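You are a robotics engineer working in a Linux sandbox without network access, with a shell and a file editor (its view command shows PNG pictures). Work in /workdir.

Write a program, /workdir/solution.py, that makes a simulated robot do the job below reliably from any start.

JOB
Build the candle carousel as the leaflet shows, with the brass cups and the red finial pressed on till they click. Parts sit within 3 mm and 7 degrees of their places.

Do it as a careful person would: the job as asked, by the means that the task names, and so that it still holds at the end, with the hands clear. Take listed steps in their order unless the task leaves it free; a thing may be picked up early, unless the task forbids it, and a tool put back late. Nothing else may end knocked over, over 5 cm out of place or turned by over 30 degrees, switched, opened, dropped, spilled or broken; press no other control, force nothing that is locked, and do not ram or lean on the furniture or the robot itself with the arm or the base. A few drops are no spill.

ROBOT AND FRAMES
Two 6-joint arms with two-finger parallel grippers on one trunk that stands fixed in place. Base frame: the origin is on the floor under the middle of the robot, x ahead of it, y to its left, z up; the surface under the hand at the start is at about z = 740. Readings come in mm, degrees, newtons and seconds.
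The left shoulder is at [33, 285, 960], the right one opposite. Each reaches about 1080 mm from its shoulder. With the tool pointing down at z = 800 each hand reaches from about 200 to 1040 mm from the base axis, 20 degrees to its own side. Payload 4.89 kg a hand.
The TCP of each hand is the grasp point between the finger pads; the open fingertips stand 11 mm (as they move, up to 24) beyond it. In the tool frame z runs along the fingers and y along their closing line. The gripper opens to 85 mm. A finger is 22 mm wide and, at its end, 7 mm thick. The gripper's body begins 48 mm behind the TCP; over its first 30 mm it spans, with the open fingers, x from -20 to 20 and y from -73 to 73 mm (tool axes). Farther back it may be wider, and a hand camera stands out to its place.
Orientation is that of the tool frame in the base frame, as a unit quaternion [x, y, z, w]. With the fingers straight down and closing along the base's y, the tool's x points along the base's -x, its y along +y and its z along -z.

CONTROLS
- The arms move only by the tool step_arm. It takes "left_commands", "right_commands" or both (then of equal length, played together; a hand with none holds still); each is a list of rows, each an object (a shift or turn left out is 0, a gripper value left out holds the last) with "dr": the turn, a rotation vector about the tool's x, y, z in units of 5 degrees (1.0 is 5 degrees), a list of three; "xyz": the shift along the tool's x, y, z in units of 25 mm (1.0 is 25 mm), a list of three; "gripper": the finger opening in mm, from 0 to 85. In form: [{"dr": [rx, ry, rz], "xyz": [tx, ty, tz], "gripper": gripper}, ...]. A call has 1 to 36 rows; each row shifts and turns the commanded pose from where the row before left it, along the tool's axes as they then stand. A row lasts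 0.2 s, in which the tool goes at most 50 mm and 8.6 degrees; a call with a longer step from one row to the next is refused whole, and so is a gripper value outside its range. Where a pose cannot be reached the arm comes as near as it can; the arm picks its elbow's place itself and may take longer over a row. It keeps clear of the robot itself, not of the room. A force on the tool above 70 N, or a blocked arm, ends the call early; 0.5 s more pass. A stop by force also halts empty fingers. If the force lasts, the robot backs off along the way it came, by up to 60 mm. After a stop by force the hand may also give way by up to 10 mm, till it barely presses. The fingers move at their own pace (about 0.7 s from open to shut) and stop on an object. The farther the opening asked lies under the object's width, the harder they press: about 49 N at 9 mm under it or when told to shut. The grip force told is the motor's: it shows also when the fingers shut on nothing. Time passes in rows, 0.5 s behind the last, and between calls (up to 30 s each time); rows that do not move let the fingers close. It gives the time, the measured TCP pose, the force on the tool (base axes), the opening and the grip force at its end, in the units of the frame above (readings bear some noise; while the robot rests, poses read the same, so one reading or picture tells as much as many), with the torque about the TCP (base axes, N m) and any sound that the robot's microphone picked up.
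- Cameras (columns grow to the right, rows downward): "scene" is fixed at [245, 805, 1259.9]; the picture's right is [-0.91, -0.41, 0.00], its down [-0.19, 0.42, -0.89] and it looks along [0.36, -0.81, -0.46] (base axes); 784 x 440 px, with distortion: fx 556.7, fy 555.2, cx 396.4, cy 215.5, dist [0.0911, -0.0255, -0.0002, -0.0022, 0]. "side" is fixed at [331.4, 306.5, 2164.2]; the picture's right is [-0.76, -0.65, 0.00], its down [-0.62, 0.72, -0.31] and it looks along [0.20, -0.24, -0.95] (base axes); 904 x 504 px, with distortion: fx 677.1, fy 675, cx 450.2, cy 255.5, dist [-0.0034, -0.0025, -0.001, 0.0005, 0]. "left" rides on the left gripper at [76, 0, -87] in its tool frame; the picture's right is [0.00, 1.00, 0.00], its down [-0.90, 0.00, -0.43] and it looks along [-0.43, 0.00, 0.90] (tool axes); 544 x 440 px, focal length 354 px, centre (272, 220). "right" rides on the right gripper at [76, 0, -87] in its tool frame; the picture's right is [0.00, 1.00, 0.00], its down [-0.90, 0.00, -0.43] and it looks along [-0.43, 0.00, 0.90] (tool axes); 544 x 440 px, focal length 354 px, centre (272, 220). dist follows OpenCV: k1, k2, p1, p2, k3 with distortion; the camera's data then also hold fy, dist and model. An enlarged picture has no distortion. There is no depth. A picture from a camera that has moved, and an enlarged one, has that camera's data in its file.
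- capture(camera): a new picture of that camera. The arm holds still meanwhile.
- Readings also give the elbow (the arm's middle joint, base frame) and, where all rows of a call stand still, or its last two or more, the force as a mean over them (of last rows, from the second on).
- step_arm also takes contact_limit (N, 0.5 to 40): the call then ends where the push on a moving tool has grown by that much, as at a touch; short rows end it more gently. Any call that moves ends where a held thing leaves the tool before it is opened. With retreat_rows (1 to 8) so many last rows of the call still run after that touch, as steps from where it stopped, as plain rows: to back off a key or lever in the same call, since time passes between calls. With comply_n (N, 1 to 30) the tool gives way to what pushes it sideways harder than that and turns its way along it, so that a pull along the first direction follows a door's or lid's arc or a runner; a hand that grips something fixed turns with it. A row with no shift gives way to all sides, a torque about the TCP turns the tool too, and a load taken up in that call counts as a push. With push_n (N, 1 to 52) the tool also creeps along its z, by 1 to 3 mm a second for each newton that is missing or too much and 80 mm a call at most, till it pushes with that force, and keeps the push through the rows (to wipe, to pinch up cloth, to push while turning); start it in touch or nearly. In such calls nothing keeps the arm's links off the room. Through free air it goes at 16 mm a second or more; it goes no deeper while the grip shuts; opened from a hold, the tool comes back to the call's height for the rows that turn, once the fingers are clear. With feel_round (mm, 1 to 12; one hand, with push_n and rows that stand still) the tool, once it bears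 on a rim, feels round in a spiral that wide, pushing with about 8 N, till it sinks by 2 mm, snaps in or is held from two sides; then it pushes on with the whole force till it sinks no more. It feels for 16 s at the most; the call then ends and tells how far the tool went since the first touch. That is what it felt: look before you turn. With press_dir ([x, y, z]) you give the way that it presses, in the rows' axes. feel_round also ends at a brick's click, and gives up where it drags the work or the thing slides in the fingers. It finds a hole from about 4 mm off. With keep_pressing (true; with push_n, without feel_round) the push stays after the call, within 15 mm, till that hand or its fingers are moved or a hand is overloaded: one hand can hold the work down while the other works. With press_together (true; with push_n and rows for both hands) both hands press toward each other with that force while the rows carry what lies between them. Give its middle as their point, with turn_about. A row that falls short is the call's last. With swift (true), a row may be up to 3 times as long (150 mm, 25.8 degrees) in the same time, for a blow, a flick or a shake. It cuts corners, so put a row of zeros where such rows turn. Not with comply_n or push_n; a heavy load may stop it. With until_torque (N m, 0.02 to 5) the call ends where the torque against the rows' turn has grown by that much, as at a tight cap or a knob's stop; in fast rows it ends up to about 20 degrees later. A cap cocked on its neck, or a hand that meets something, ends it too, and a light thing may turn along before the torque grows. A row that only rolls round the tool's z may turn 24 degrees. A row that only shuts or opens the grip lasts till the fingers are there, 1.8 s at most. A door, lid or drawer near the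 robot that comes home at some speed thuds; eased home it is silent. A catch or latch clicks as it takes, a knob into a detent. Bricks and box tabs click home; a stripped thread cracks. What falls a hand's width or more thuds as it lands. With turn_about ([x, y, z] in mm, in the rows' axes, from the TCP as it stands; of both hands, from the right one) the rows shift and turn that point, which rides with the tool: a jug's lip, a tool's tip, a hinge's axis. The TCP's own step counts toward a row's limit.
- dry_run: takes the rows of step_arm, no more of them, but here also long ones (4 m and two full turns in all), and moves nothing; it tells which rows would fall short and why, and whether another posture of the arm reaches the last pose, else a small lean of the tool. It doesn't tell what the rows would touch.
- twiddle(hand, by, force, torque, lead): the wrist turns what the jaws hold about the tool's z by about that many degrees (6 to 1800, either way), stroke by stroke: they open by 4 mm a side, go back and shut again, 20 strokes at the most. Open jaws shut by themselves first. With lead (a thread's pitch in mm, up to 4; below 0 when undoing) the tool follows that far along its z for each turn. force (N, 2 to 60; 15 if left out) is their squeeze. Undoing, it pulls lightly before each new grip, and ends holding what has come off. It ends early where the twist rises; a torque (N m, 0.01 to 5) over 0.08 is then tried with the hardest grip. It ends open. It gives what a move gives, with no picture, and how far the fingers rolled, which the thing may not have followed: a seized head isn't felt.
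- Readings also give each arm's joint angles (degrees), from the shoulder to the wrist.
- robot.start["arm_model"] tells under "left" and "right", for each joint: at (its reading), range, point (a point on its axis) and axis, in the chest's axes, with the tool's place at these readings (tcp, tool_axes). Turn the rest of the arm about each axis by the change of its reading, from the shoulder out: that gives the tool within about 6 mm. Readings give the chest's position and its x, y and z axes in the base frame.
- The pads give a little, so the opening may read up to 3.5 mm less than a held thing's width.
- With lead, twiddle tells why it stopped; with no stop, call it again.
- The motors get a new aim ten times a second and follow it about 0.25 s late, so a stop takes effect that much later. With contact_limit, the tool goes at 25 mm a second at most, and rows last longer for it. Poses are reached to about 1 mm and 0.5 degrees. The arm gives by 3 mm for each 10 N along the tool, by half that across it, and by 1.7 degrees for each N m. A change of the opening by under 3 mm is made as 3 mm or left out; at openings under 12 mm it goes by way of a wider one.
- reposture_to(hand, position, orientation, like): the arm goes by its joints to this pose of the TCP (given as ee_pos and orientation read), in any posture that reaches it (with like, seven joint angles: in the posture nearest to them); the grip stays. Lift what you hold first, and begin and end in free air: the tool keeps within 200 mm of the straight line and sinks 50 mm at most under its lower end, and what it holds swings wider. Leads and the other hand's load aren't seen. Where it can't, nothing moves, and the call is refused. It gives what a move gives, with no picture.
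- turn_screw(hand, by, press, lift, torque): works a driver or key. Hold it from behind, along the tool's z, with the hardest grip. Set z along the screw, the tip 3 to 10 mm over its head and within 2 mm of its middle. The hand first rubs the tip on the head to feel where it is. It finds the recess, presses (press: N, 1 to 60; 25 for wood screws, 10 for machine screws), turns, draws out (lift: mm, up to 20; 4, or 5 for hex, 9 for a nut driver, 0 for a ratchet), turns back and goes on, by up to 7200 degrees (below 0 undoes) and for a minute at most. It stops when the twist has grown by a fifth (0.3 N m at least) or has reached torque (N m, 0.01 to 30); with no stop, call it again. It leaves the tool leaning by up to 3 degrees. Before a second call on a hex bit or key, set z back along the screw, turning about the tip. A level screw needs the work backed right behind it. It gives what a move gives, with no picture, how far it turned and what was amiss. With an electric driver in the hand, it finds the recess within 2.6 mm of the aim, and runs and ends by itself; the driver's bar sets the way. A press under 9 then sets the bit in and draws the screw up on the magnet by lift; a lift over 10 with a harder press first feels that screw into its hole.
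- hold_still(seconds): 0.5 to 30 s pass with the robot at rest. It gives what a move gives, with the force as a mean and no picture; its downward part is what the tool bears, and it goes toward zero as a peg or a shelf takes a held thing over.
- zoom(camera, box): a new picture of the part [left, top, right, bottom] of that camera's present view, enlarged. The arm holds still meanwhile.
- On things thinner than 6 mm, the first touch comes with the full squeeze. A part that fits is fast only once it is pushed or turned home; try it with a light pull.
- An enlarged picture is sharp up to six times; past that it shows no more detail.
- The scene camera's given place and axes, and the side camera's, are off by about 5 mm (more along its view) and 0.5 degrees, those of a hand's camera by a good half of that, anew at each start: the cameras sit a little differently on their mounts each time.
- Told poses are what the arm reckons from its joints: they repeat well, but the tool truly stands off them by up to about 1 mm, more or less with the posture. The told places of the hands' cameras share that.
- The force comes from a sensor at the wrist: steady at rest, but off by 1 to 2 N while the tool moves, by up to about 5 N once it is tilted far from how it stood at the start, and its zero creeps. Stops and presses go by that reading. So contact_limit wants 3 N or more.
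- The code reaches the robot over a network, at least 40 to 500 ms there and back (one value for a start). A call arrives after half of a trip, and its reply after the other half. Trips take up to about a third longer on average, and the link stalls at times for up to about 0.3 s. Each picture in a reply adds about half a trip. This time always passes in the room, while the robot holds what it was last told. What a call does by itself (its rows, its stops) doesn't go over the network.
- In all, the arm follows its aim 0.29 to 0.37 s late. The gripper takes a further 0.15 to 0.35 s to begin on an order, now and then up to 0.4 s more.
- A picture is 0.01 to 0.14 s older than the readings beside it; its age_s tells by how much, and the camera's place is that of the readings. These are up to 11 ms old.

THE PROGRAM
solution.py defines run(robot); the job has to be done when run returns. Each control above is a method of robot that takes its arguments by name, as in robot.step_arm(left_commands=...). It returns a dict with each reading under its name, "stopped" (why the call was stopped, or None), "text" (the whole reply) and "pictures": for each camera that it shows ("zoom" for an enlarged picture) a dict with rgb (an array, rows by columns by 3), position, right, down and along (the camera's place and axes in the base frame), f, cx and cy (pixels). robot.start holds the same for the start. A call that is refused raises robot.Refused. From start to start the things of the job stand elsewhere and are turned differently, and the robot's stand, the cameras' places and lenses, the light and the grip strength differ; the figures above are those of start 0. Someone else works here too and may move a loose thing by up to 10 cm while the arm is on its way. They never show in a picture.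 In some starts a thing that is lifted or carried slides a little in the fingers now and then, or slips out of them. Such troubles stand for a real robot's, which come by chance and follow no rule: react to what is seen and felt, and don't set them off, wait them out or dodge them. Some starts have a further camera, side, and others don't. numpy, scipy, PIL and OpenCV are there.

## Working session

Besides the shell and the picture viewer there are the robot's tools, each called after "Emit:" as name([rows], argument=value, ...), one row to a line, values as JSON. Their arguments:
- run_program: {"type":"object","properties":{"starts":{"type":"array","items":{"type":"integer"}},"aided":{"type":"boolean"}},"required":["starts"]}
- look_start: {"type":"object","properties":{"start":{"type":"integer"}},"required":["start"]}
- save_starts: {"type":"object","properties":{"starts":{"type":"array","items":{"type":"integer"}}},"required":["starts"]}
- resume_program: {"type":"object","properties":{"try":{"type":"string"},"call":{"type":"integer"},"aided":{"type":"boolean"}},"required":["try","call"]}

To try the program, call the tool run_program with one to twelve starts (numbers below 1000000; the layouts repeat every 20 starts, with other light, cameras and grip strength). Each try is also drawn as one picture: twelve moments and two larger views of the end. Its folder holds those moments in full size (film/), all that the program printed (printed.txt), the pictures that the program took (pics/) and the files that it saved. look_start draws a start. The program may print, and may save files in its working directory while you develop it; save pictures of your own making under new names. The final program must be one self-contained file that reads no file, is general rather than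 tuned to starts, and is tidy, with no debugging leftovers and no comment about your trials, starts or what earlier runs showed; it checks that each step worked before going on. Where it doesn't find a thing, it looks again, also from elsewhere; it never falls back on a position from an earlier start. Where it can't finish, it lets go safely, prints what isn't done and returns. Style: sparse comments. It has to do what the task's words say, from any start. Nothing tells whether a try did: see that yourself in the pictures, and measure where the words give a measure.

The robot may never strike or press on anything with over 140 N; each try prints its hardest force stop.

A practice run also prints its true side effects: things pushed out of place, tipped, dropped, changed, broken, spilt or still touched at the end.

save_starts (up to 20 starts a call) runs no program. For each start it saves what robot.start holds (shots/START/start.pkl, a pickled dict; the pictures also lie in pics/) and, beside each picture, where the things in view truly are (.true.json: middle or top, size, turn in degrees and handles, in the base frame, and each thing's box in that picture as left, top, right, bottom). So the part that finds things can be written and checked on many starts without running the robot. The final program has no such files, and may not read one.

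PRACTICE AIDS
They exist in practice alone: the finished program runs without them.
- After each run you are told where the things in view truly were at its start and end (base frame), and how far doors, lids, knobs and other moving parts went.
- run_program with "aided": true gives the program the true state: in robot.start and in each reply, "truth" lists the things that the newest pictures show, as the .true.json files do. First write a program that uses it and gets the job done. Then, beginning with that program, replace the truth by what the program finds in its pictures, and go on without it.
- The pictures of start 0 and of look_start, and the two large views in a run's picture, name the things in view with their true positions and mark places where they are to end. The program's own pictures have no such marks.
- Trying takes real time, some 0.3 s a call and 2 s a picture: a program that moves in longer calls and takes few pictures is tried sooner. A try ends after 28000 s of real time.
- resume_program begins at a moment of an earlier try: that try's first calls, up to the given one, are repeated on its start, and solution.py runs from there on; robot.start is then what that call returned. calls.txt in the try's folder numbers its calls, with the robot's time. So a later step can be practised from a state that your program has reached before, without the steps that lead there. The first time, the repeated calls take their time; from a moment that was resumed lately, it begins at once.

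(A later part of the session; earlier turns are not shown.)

View /workdir/runs/029_start5008/film.png

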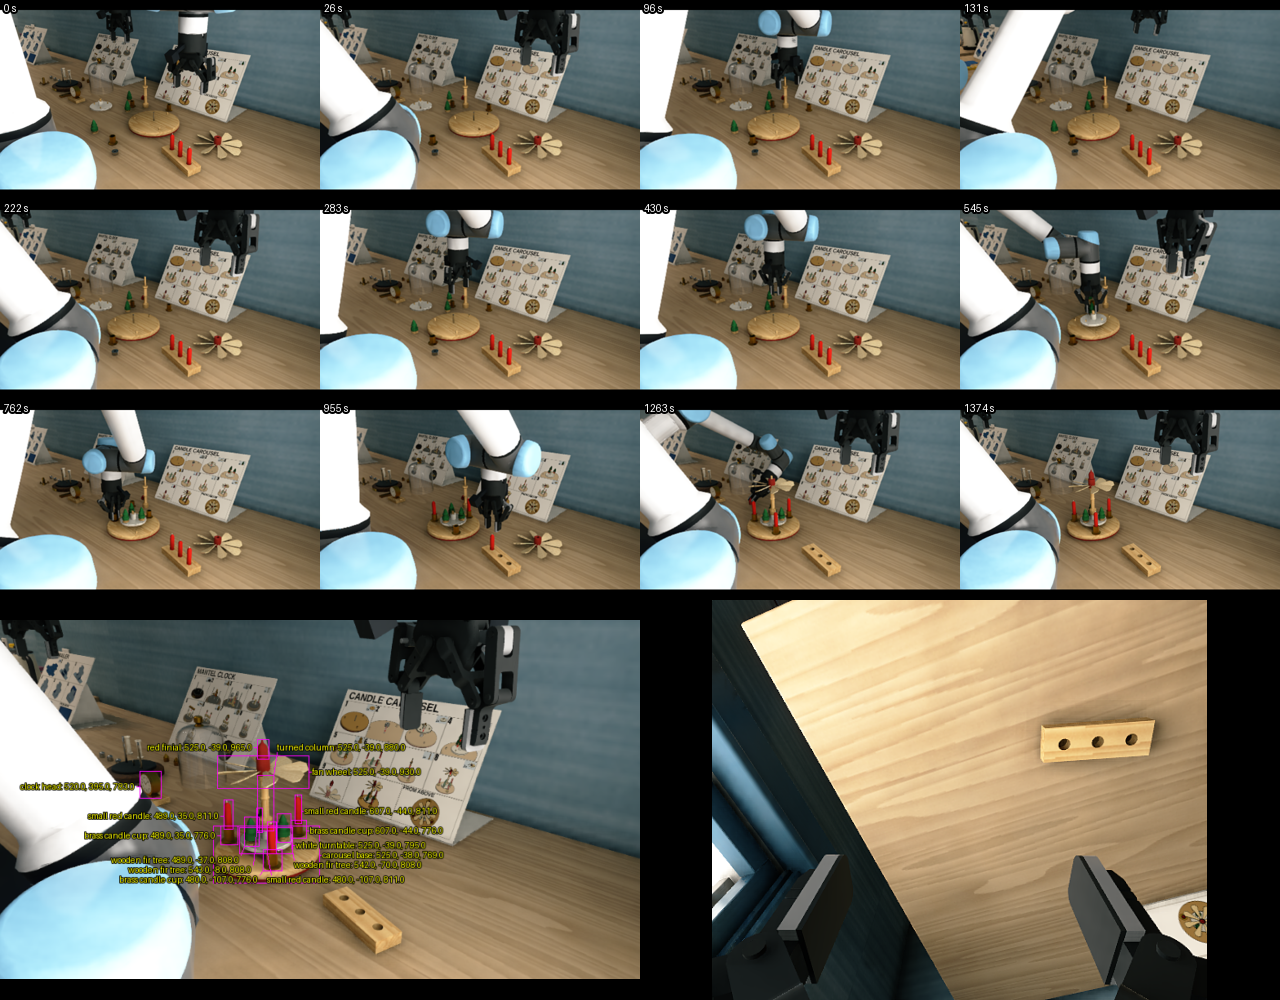

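Emit:
run_program(starts=[9092,10113,11134,12155])

```text
start 9092: the program ran to its end; ended at 1293 s after 468 calls; force stops 0; side effects: none; picture: runs/030_start9092/film.png
truly, at the start (base frame, mm): carousel base middle [485.0, 49.0, 769.0], turned -170.0 degrees; steel bearing middle [716.0, 117.0, 746.0], turned 7.0 degrees; white turntable middle [485.0, 254.0, 762.0], turned 68.0 degrees; wooden fir tree middle [801.0, 232.0, 767.0], turned -23.0 degrees; wooden fir tree middle [685.0, 243.0, 767.0], turned -36.0 degrees; wooden fir tree middle [740.0, 179.0, 767.0], turned 65.0 degrees; turned column middle [768.0, 107.0, 817.0], turned 104.0 degrees; fan wheel middle [745.0, -368.0, 757.0], turned 173.0 degrees; small red candle middle [582.0, -136.0, 781.0], turned 70.0 degrees; small red candle middle [567.0, -178.0, 781.0], turned 70.0 degrees; small red candle middle [551.0, -220.0, 781.0], turned 70.0 degrees; red finial middle [816.0, -68.0, 751.0], turned -144.0 degrees; brass candle cup middle [732.0, -10.0, 755.0], turned 81.0 degrees; brass candle cup middle [671.0, 4.0, 755.0], turned 59.0 degrees; brass candle cup middle [756.0, -126.0, 755.0], turned 83.0 degrees; candle block middle [567.0, -178.0, 751.0], turned 70.0 degrees
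truly, at the end (base frame, mm): carousel base middle [485.0, 49.0, 769.0], turned -170.0 degrees; steel bearing middle [485.0, 49.0, 767.0], turned -13.0 degrees; white turntable middle [485.0, 49.0, 795.0], turned 70.0 degrees; wooden fir tree middle [458.0, 25.0, 808.0], turned -13.0 degrees; wooden fir tree middle [479.0, 84.0, 808.0], turned -101.0 degrees; wooden fir tree middle [519.0, 37.0, 808.0], turned 61.0 degrees; turned column middle [485.0, 48.0, 880.0], turned 84.0 degrees; fan wheel middle [485.0, 49.0, 930.0], turned -125.0 degrees; small red candle middle [498.0, -32.0, 811.0], turned 64.0 degrees; small red candle middle [408.0, 78.0, 811.0], turned 80.0 degrees; small red candle middle [548.0, 101.0, 811.0], turned 65.0 degrees; red finial middle [485.0, 48.0, 965.0], turned -31.0 degrees; brass candle cup middle [499.0, -32.0, 776.0], turned 121.0 degrees; brass candle cup middle [548.0, 101.0, 776.0], turned 98.0 degrees; brass candle cup middle [408.0, 77.0, 776.0], turned 78.0 degrees; clock head middle [570.0, 445.0, 783.0], turned -90.0 degrees

start 10113: the program ran to its end; ended at 1224 s after 463 calls; force stops 0; side effects: none; picture: runs/030_start10113/film.png
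truly, at the start (base frame, mm): carousel base middle [645.0, 20.0, 769.0], turned -90.0 degrees; steel bearing middle [797.0, -38.0, 746.0], turned 43.0 degrees; white turntable middle [446.0, 280.0, 762.0], turned -2.0 degrees; wooden fir tree middle [716.0, 197.0, 767.0], turned -153.0 degrees; wooden fir tree middle [706.0, 386.0, 767.0], turned 13.0 degrees; wooden fir tree middle [767.0, 359.0, 767.0], turned -169.0 degrees; turned column middle [677.0, 266.0, 817.0], turned 96.0 degrees; fan wheel middle [744.0, -232.0, 757.0], turned -82.0 degrees; small red candle middle [405.0, -53.0, 781.0], turned 126.0 degrees; small red candle middle [431.0, -89.0, 781.0], turned 126.0 degrees; small red candle middle [458.0, -126.0, 781.0], turned 126.0 degrees; red finial middle [839.0, 235.0, 751.0], turned 135.0 degrees; brass candle cup middle [633.0, 338.0, 755.0], turned 67.0 degrees; brass candle cup middle [449.0, 41.0, 755.0], turned 83.0 degrees; brass candle cup middle [820.0, 91.0, 755.0], turned -118.0 degrees; clear dome middle [745.0, 530.0, 834.0], turned 90.0 degrees
truly, at the end (base frame, mm): carousel base middle [645.0, 20.0, 769.0], turned -90.0 degrees; steel bearing middle [645.0, 20.0, 767.0], turned 58.0 degrees; white turntable middle [645.0, 20.0, 795.0], turned 31.0 degrees; wooden fir tree middle [609.0, 19.0, 808.0], turned -152.0 degrees; wooden fir tree middle [662.0, 52.0, 808.0], turned 28.0 degrees; wooden fir tree middle [664.0, -11.0, 808.0], turned 148.0 degrees; turned column middle [645.0, 20.0, 880.0], turned 83.0 degrees; fan wheel middle [645.0, 20.0, 930.0], turned -29.0 degrees; small red candle middle [605.0, -51.0, 811.0], turned 112.0 degrees; small red candle middle [727.0, 20.0, 811.0], turned 172.0 degrees; small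 red candle middle [603.0, 91.0, 811.0], turned 142.0 degrees; red finial middle [645.0, 20.0, 965.0], turned -25.0 degrees; brass candle cup middle [604.0, 91.0, 776.0], turned 52.0 degrees; brass candle cup middle [727.0, 20.0, 776.0], turned 97.0 degrees; brass candle cup middle [604.0, -51.0, 776.0], turned -73.0 degrees; clock head middle [570.0, 495.0, 783.0], turned -90.0 degrees

start 11134: the program ran to its end; ended at 1668 s after 586 calls; force stops 0; side effects: none; picture: runs/030_start11134/film.png
truly, at the start (base frame, mm): carousel base middle [595.0, 70.0, 769.0], turned -90.0 degrees; steel bearing middle [807.0, 369.0, 746.0], turned 32.0 degrees; white turntable middle [404.0, 312.0, 762.0], turned -178.0 degrees; wooden fir tree middle [600.0, 317.0, 767.0], turned -158.0 degrees; wooden fir tree middle [540.0, 246.0, 767.0], turned -71.0 degrees; wooden fir tree middle [649.0, 324.0, 767.0], turned -86.0 degrees; turned column middle [729.0, 303.0, 817.0], turned 107.0 degrees; fan wheel middle [655.0, -229.0, 757.0], turned -87.0 degrees; small red candle middle [505.0, -136.0, 781.0], turned 90.0 degrees; small red candle middle [505.0, -181.0, 781.0], turned 90.0 degrees; small red candle middle [504.0, -226.0, 781.0], turned 90.0 degrees; red finial middle [674.0, 248.0, 751.0], turned 45.0 degrees; brass candle cup middle [761.0, 4.0, 755.0], turned -176.0 degrees; brass candle cup middle [409.0, -9.0, 755.0], turned 50.0 degrees; brass candle cup middle [776.0, 104.0, 755.0], turned 164.0 degrees; candle block middle [505.0, -181.0, 751.0], turned 90.0 degrees
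truly, at the end (base frame, mm): carousel base middle [594.0, 70.0, 769.0], turned -90.0 degrees; steel bearing middle [594.0, 71.0, 767.0], turned 3.0 degrees; white turntable middle [593.0, 70.0, 795.0], turned 149.0 degrees; wooden fir tree middle [558.0, 71.0, 808.0], turned -173.0 degrees; wooden fir tree middle [611.0, 101.0, 808.0], turned -32.0 degrees; wooden fir tree middle [611.0, 39.0, 808.0], turned 47.0 degrees; turned column middle [593.0, 71.0, 880.0], turned 77.0 degrees; fan wheel middle [593.0, 70.0, 930.0], turned -75.0 degrees; small red candle middle [553.0, 0.0, 811.0], turned 104.0 degrees; small red candle middle [553.0, 142.0, 811.0], turned 76.0 degrees; small red candle middle [676.0, 71.0, 811.0], turned 74.0 degrees; red finial middle [593.0, 71.0, 965.0], turned -28.0 degrees; brass candle cup middle [553.0, -1.0, 776.0], turned -125.0 degrees; brass candle cup middle [676.0, 70.0, 776.0], turned 35.0 degrees; brass candle cup middle [553.0, 141.0, 776.0], turned 129.0 degrees; clock head middle [520.0, 545.0, 783.0], turned -90.0 degrees
Looking again: out of place: tree

start 12155: the program ran to its end; ended at 1846 s after 658 calls; force stops 0; side effects: none; picture: runs/030_start12155/film.png
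truly, at the start (base frame, mm): carousel base middle [657.0, 74.0, 769.0], turned -87.0 degrees; steel bearing middle [499.0, 130.0, 746.0], turned 28.0 degrees; white turntable middle [532.0, 271.0, 762.0], turned 0.0 degrees; wooden fir tree middle [624.0, 364.0, 767.0], turned 82.0 degrees; wooden fir tree middle [625.0, 423.0, 767.0], turned -168.0 degrees; wooden fir tree middle [707.0, 231.0, 767.0], turned -138.0 degrees; turned column middle [793.0, 232.0, 817.0], turned 105.0 degrees; fan wheel middle [733.0, -178.0, 757.0], turned 101.0 degrees; small red candle middle [466.0, -56.0, 781.0], turned 85.0 degrees; small red candle middle [463.0, -101.0, 781.0], turned 85.0 degrees; small red candle middle [459.0, -146.0, 781.0], turned 85.0 degrees; red finial middle [690.0, 335.0, 751.0], turned -44.0 degrees; brass candle cup middle [778.0, 294.0, 755.0], turned 161.0 degrees; brass candle cup middle [816.0, 68.0, 755.0], turned 109.0 degrees; brass candle cup middle [827.0, -5.0, 755.0], turned 137.0 degrees; candle block middle [463.0, -101.0, 751.0], turned 85.0 degrees
truly, at the end (base frame, mm): carousel base middle [656.0, 72.0, 769.0], turned -88.0 degrees; steel bearing middle [657.0, 72.0, 767.0], turned 24.0 degrees; white turntable middle [657.0, 72.0, 795.0], turned 32.0 degrees; wooden fir tree middle [621.0, 71.0, 808.0], turned 53.0 degrees; wooden fir tree middle [673.0, 104.0, 808.0], turned -164.0 degrees; wooden fir tree middle [676.0, 42.0, 808.0], turned -136.0 degrees; turned column middle [657.0, 73.0, 880.0], turned 83.0 degrees; fan wheel middle [657.0, 73.0, 930.0], turned 152.0 degrees; small red candle middle [618.0, -1.0, 811.0], turned 88.0 degrees; small red candle middle [612.0, 141.0, 811.0], turned 74.0 degrees; small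 red candle middle [738.0, 75.0, 811.0], turned 57.0 degrees; red finial middle [657.0, 73.0, 965.0], turned -13.0 degrees; brass candle cup middle [613.0, 141.0, 776.0], turned 73.0 degrees; brass candle cup middle [738.0, 75.0, 776.0], turned 111.0 degrees; brass candle cup middle [618.0, 0.0, 776.0], turned 152.0 degrees; clock head middle [570.0, 545.0, 783.0], turned -90.0 degrees
Looking again: the bearing has slipped out
Looking again: the tree has slipped out
Looking again: the brass cup is not where it was
Looking again: the fan wheel is askew in the fingers
```

```bash
cd /workdir; md5sum solution.py; for s in 9092 10113 11134 12155; do echo == $s; cat runs/030_start$s/printed.txt; done
```

```text
b6d07892dd32a05607919bf8cce04618  solution.py
== 9092
== 10113
== 11134
Looking again: out of place: tree
== 12155
Looking again: the bearing has slipped out
Looking again: the tree has slipped out
Looking again: the brass cup is not where it was
Looking again: the fan wheel is askew in the fingers
```

View /workdir/runs/030_start11134/film.png

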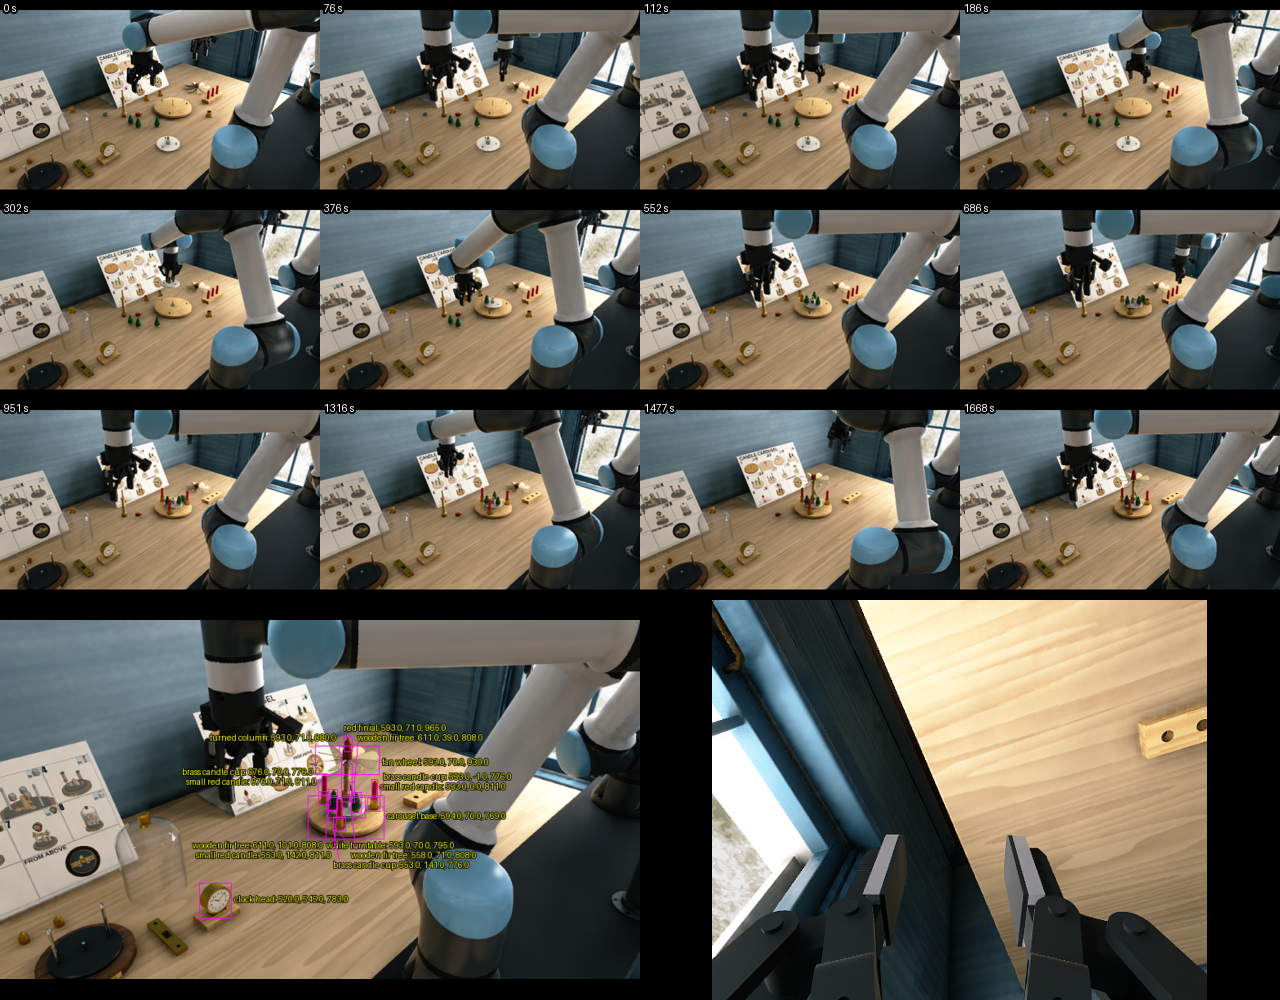

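View /workdir/runs/030_start12155/film.png

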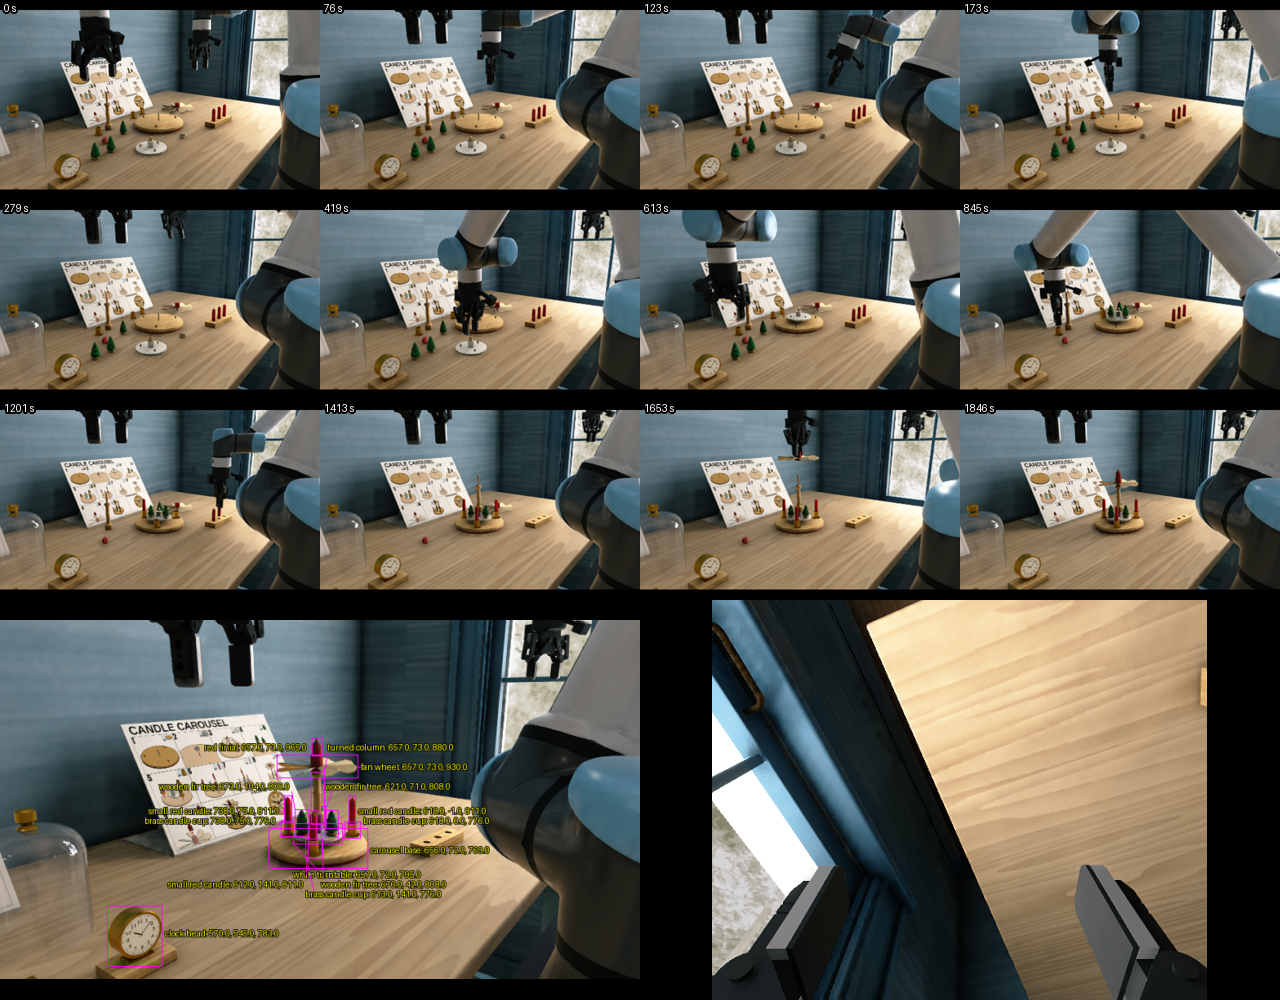

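```bash
cd /workdir; ls runs/030_start11134 runs/030_start11134/film; awk '{ if (NR>=340 && NR<=500) print substr($0,1,110) }' runs/030_start11134/calls.txt | head -170
```

```text
runs/030_start11134:
calls.txt
film
film.png
pics
printed.txt
solution.py

runs/030_start11134/film:
00_0s.png
01_76s.png
02_112s.png
03_186s.png
04_302s.png
05_376s.png
06_552s.png
07_686s.png
08_951s.png
09_1316s.png
10_1477s.png
11_1668s.png
340 883.8 s step_arm
341 889.8 s step_arm
342 889.8 s capture
343 893.6 s step_arm
344 893.7 s capture
345 897.9 s step_arm
346 898.0 s capture
347 901.7 s step_arm
348 901.8 s capture
349 904.3 s step_arm
350 905.6 s step_arm
351 906.8 s step_arm
352 911.5 s step_arm
353 911.6 s capture
354 915.4 s step_arm
355 915.5 s capture
356 951.1 s step_arm
357 959.0 s step_arm
358 961.4 s step_arm
359 962.6 s step_arm
360 962.7 s zoom
361 970.3 s step_arm
362 974.0 s step_arm
363 975.2 s step_arm
364 975.3 s zoom
365 981.3 s step_arm
366 981.4 s zoom
367 992.6 s step_arm
368 994.6 s step_arm
369 1001.3 s step_arm
370 1009.5 s step_arm
371 1012.4 s step_arm
372 1013.6 s step_arm
373 1013.7 s zoom
374 1016.1 s step_arm
375 1018.7 s step_arm
376 1019.9 s step_arm
377 1020.0 s zoom
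378 1021.4 s step_arm
379 1023.6 s step_arm
380 1025.5 s step_arm
381 1025.7 s zoom
382 1027.8 s step_arm
383 1038.0 s step_arm
384 1044.1 s step_arm
385 1045.3 s step_arm
386 1045.4 s zoom
387 1049.3 s step_arm
388 1051.5 s step_arm
389 1053.7 s step_arm
390 1061.9 s step_arm
391 1063.8 s step_arm
392 1063.9 s zoom
393 1070.1 s step_arm
394 1070.2 s zoom
395 1076.4 s step_arm
396 1076.5 s zoom
397 1100.3 s step_arm
398 1106.0 s step_arm
399 1107.2 s step_arm
400 1107.3 s zoom
401 1109.5 s step_arm
402 1111.9 s step_arm
403 1113.0 s step_arm
404 1113.1 s zoom
405 1114.5 s step_arm
406 1117.0 s step_arm
407 1119.7 s step_arm
408 1119.8 s zoom
409 1121.9 s step_arm
410 1129.1 s step_arm
411 1130.5 s step_arm
412 1131.6 s step_arm
413 1131.7 s zoom
414 1135.4 s step_arm
415 1137.4 s step_arm
416 1140.5 s step_arm
417 1146.8 s step_arm
418 1146.8 s zoom
419 1149.0 s step_arm
420 1151.5 s step_arm
421 1152.7 s step_arm
422 1152.8 s zoom
423 1154.1 s step_arm
424 1157.5 s step_arm
425 1159.9 s step_arm
426 1160.0 s zoom
427 1162.1 s step_arm
428 1170.8 s step_arm
429 1170.9 s zoom
430 1171.1 s zoom
431 1173.2 s zoom
432 1175.5 s step_arm
433 1179.9 s step_arm
434 1181.1 s step_arm
435 1181.1 s zoom
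436 1184.6 s step_arm
437 1186.2 s step_arm
438 1187.8 s step_arm
439 1188.7 s step_arm
440 1190.5 s step_arm
441 1193.4 s step_arm
442 1193.5 s zoom
443 1200.4 s step_arm
444 1200.5 s zoom
445 1206.7 s step_arm
446 1206.8 s zoom
447 1213.0 s step_arm
448 1213.0 s zoom
449 1247.3 s step_arm
450 1247.4 s zoom
451 1250.2 s step_arm
452 1250.3 s zoom
453 1251.6 s step_arm
454 1255.0 s step_arm
455 1257.0 s step_arm
456 1257.0 s zoom
457 1261.2 s step_arm
458 1263.1 s step_arm
459 1266.1 s step_arm
460 1272.2 s step_arm
461 1272.3 s zoom
462 1278.5 s step_arm
463 1278.5 s zoom
464 1284.8 s step_arm
465 1284.9 s zoom
466 1316.4 s step_arm
467 1316.5 s zoom
468 1319.3 s step_arm
469 1319.4 s zoom
470 1320.7 s step_arm
471 1323.7 s step_arm
472 1325.6 s step_arm
473 1325.8 s zoom
474 1328.0 s step_arm
475 1335.2 s step_arm
476 1335.3 s zoom
477 1335.5 s zoom
478 1335.8 s zoom
479 1339.1 s step_arm
480 1339.2 s zoom
481 1343.6 s step_arm
482 1345.1 s step_arm
483 1346.7 s step_arm
484 1347.8 s step_arm
485 1349.6 s step_arm
486 1352.4 s step_arm
487 1352.4 s zoom
488 1358.9 s step_arm
489 1359.0 s zoom
490 1365.2 s step_arm
491 1365.3 s zoom
492 1371.4 s step_arm
493 1371.5 s zoom
494 1399.6 s step_arm
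495 1406.4 s step_arm
496 1406.5 s zoom
497 1409.5 s step_arm
498 1409.6 s zoom
499 1411.0 s step_arm
500 1413.1 s step_arm
```

Emit:
run_program(starts=[13176,14197,15218,16239])

```text
start 13176: the program ran to its end; ended at 1342 s after 498 calls; force stops 0; side effects: none; picture: runs/031_start13176/film.png
truly, at the start (base frame, mm): carousel base middle [595.0, 70.0, 769.0], turned -90.0 degrees; steel bearing middle [744.0, 90.0, 746.0], turned 84.0 degrees; white turntable middle [446.0, 300.0, 762.0], turned -92.0 degrees; wooden fir tree middle [714.0, 383.0, 767.0], turned -162.0 degrees; wooden fir tree middle [437.0, 208.0, 767.0], turned 59.0 degrees; wooden fir tree middle [603.0, 365.0, 767.0], turned -94.0 degrees; turned column middle [698.0, 296.0, 817.0], turned 75.0 degrees; fan wheel middle [666.0, -287.0, 757.0], turned 61.0 degrees; small red candle middle [492.0, -145.0, 781.0], turned 98.0 degrees; small red candle middle [498.0, -190.0, 781.0], turned 98.0 degrees; small red candle middle [504.0, -234.0, 781.0], turned 98.0 degrees; red finial middle [603.0, 254.0, 751.0], turned 85.0 degrees; brass candle cup middle [399.0, 120.0, 755.0], turned 145.0 degrees; brass candle cup middle [412.0, 12.0, 755.0], turned -54.0 degrees; brass candle cup middle [407.0, -77.0, 755.0], turned 157.0 degrees; clear dome middle [695.0, 580.0, 834.0], turned 90.0 degrees
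truly, at the end (base frame, mm): carousel base middle [594.0, 70.0, 769.0], turned -90.0 degrees; steel bearing middle [594.0, 70.0, 767.0], turned 69.0 degrees; white turntable middle [594.0, 70.0, 795.0], turned -90.0 degrees; wooden fir tree middle [612.0, 39.0, 808.0], turned 123.0 degrees; wooden fir tree middle [612.0, 101.0, 808.0], turned 91.0 degrees; wooden fir tree middle [558.0, 70.0, 808.0], turned -124.0 degrees; turned column middle [594.0, 70.0, 880.0], turned 59.0 degrees; fan wheel middle [594.0, 70.0, 930.0], turned 105.0 degrees; small red candle middle [553.0, -2.0, 811.0], turned 98.0 degrees; small red candle middle [552.0, 141.0, 811.0], turned 68.0 degrees; small red candle middle [675.0, 70.0, 811.0], turned 173.0 degrees; red finial middle [594.0, 70.0, 965.0], turned -30.0 degrees; brass candle cup middle [676.0, 70.0, 776.0], turned 158.0 degrees; brass candle cup middle [553.0, -2.0, 776.0], turned 13.0 degrees; brass candle cup middle [552.0, 140.0, 776.0], turned -132.0 degrees; clock head middle [520.0, 545.0, 783.0], turned -90.0 degrees
Looking again: the turntable has slipped out

start 14197: the program ran to its end; ended at 1502 s after 490 calls; force stops 0; side effects: none; picture: runs/031_start14197/film.png
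truly, at the start (base frame, mm): carousel base middle [618.0, 61.0, 769.0], turned -92.0 degrees; steel bearing middle [635.0, 231.0, 746.0], turned 92.0 degrees; white turntable middle [534.0, 354.0, 762.0], turned 51.0 degrees; wooden fir tree middle [793.0, 146.0, 767.0], turned 70.0 degrees; wooden fir tree middle [434.0, 175.0, 767.0], turned 72.0 degrees; wooden fir tree middle [729.0, 307.0, 767.0], turned -46.0 degrees; turned column middle [795.0, 228.0, 817.0], turned 111.0 degrees; fan wheel middle [754.0, -288.0, 757.0], turned -18.0 degrees; small red candle middle [579.0, -146.0, 781.0], turned 79.0 degrees; small red candle middle [570.0, -191.0, 781.0], turned 79.0 degrees; small red candle middle [562.0, -235.0, 781.0], turned 79.0 degrees; red finial middle [820.0, 284.0, 751.0], turned -156.0 degrees; brass candle cup middle [647.0, 422.0, 755.0], turned -34.0 degrees; brass candle cup middle [573.0, 223.0, 755.0], turned -163.0 degrees; brass candle cup middle [783.0, -68.0, 755.0], turned -75.0 degrees; candle block middle [570.0, -191.0, 751.0], turned 79.0 degrees
truly, at the end (base frame, mm): carousel base middle [578.0, 62.0, 769.0], turned -93.0 degrees; steel bearing middle [577.0, 62.0, 767.0], turned 76.0 degrees; white turntable middle [578.0, 63.0, 795.0], turned 29.0 degrees; wooden fir tree middle [595.0, 31.0, 808.0], turned 83.0 degrees; wooden fir tree middle [596.0, 93.0, 808.0], turned 116.0 degrees; wooden fir tree middle [542.0, 63.0, 808.0], turned -78.0 degrees; turned column middle [578.0, 63.0, 880.0], turned 95.0 degrees; fan wheel middle [578.0, 63.0, 930.0], turned 15.0 degrees; small red candle middle [534.0, -7.0, 811.0], turned 92.0 degrees; small red candle middle [540.0, 135.0, 811.0], turned 77.0 degrees; small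 red candle middle [660.0, 58.0, 811.0], turned 62.0 degrees; red finial middle [578.0, 63.0, 965.0], turned -19.0 degrees; brass candle cup middle [540.0, 135.0, 776.0], turned -82.0 degrees; brass candle cup middle [660.0, 59.0, 776.0], turned 180.0 degrees; brass candle cup middle [534.0, -7.0, 776.0], turned -61.0 degrees; clock head middle [570.0, 545.0, 783.0], turned -90.0 degrees
Looking again: the views of the base don't agree

start 15218: the program ran to its end; ended at 1489 s after 507 calls; force stops 0; side effects: none; picture: runs/031_start15218/film.png
truly, at the start (base frame, mm): carousel base middle [745.0, 20.0, 769.0], turned -90.0 degrees; steel bearing middle [870.0, 306.0, 746.0], turned -69.0 degrees; white turntable middle [644.0, 364.0, 762.0], turned 71.0 degrees; wooden fir tree middle [678.0, -117.0, 767.0], turned 103.0 degrees; wooden fir tree middle [521.0, 92.0, 767.0], turned 124.0 degrees; wooden fir tree middle [753.0, 399.0, 767.0], turned -115.0 degrees; turned column middle [888.0, 226.0, 817.0], turned 92.0 degrees; fan wheel middle [723.0, -277.0, 757.0], turned 175.0 degrees; small red candle middle [572.0, -124.0, 781.0], turned 78.0 degrees; small red candle middle [563.0, -168.0, 781.0], turned 78.0 degrees; small red candle middle [554.0, -212.0, 781.0], turned 78.0 degrees; red finial middle [752.0, 306.0, 751.0], turned 157.0 degrees; brass candle cup middle [886.0, -89.0, 755.0], turned -171.0 degrees; brass candle cup middle [711.0, 186.0, 755.0], turned -141.0 degrees; brass candle cup middle [824.0, 204.0, 755.0], turned 47.0 degrees; candle block middle [563.0, -168.0, 751.0], turned 78.0 degrees
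truly, at the end (base frame, mm): carousel base middle [745.0, 20.0, 769.0], turned -90.0 degrees; steel bearing middle [745.0, 19.0, 767.0], turned -144.0 degrees; white turntable middle [746.0, 20.0, 795.0], turned 30.0 degrees; wooden fir tree middle [710.0, 20.0, 808.0], turned 111.0 degrees; wooden fir tree middle [764.0, 51.0, 808.0], turned 180.0 degrees; wooden fir tree middle [764.0, -11.0, 808.0], turned -164.0 degrees; turned column middle [746.0, 20.0, 880.0], turned 55.0 degrees; fan wheel middle [745.0, 20.0, 930.0], turned -165.0 degrees; small red candle middle [704.0, -51.0, 811.0], turned 77.0 degrees; small red candle middle [705.0, 91.0, 811.0], turned 78.0 degrees; small red candle middle [828.0, 19.0, 811.0], turned 63.0 degrees; red finial middle [746.0, 20.0, 965.0], turned -15.0 degrees; brass candle cup middle [705.0, 91.0, 776.0], turned 144.0 degrees; brass candle cup middle [827.0, 20.0, 776.0], turned -156.0 degrees; brass candle cup middle [704.0, -51.0, 776.0], turned -163.0 degrees; clock head middle [670.0, 495.0, 783.0], turned -90.0 degrees
Looking again: a glass dome is not in sight

start 16239: the program ran to its end; ended at 2039 s after 684 calls; force stops 0; side effects: none; picture: runs/031_start16239/film.png
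truly, at the start (base frame, mm): carousel base middle [571.0, 67.0, 769.0], turned -91.0 degrees; steel bearing middle [696.0, 206.0, 746.0], turned 119.0 degrees; white turntable middle [595.0, 272.0, 762.0], turned -152.0 degrees; wooden fir tree middle [351.0, 192.0, 767.0], turned -38.0 degrees; wooden fir tree middle [775.0, 19.0, 767.0], turned 92.0 degrees; wooden fir tree middle [725.0, 450.0, 767.0], turned 174.0 degrees; turned column middle [752.0, 265.0, 817.0], turned 91.0 degrees; fan wheel middle [610.0, -147.0, 757.0], turned -89.0 degrees; small red candle middle [451.0, -103.0, 781.0], turned 73.0 degrees; small red candle middle [438.0, -146.0, 781.0], turned 73.0 degrees; small red candle middle [425.0, -189.0, 781.0], turned 73.0 degrees; red finial middle [726.0, 104.0, 751.0], turned -151.0 degrees; brass candle cup middle [743.0, 341.0, 755.0], turned -49.0 degrees; brass candle cup middle [777.0, 192.0, 755.0], turned -176.0 degrees; brass candle cup middle [764.0, -33.0, 755.0], turned -85.0 degrees; clear dome middle [695.0, 580.0, 834.0], turned 90.0 degrees
truly, at the end (base frame, mm): carousel base middle [571.0, 66.0, 769.0], turned -91.0 degrees; steel bearing middle [571.0, 66.0, 767.0], turned 103.0 degrees; white turntable middle [571.0, 67.0, 795.0], turned 150.0 degrees; wooden fir tree middle [588.0, 98.0, 808.0], turned 23.0 degrees; wooden fir tree middle [535.0, 67.0, 808.0], turned 62.0 degrees; wooden fir tree middle [589.0, 36.0, 808.0], turned -8.0 degrees; turned column middle [571.0, 67.0, 880.0], turned 61.0 degrees; fan wheel middle [571.0, 67.0, 930.0], turned -74.0 degrees; small red candle middle [528.0, -4.0, 811.0], turned 72.0 degrees; small red candle middle [531.0, 138.0, 811.0], turned 72.0 degrees; small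 red candle middle [653.0, 65.0, 811.0], turned 57.0 degrees; red finial middle [571.0, 67.0, 965.0], turned -17.0 degrees; brass candle cup middle [529.0, -4.0, 776.0], turned -79.0 degrees; brass candle cup middle [653.0, 65.0, 776.0], turned -163.0 degrees; brass candle cup middle [531.0, 138.0, 776.0], turned 3.0 degrees; clock head middle [520.0, 545.0, 783.0], turned -90.0 degrees
Looking again: the base is not where it was
Looking again: the base is not where it was
Looking again: the base is not where it was
Looking again: the base is not where it was
Looking again: the base is not where it was
Looking again: the base is not where it was
Looking again: the base is not where it was
Looking again: the base is not where it was
Looking again: the base is not where it was
```

View /workdir/runs/031_start16239/film.png

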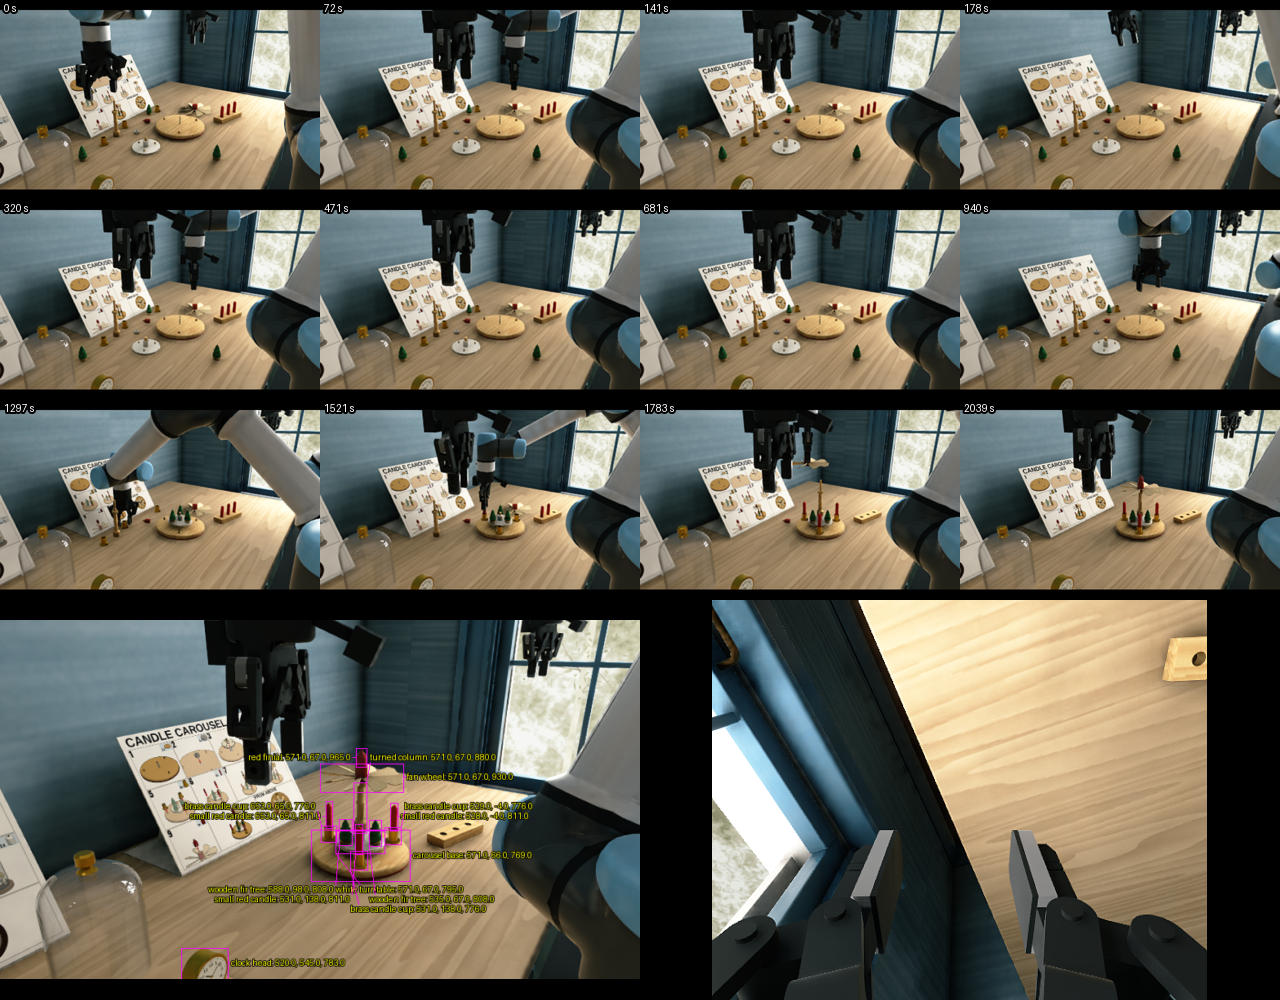

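```bash
cd /workdir; grep -n "not where it was\|not in sight\|Looking again" solution.py; wc -l src/*.py; ls runs/031_start16239/pics | wc -l
```

```text
1277:            raise Trouble("the base is not in sight")
1390:            raise Trouble(f"the {thing.kind.name} is not where it was")
1762:                raise Trouble(f"a {kind.name} is not in sight")
1812:                print(f"Looking again: {trouble}")
   76 src/a_head.py
  135 src/b_shapes.py
  148 src/c_parts.py
  211 src/d_vision.py
  114 src/e_measure.py
  240 src/f_arm.py
   83 src/g_bench.py
  133 src/h_find.py
   75 src/i_grips.py
  621 src/j_task.py
 1836 total
426
```

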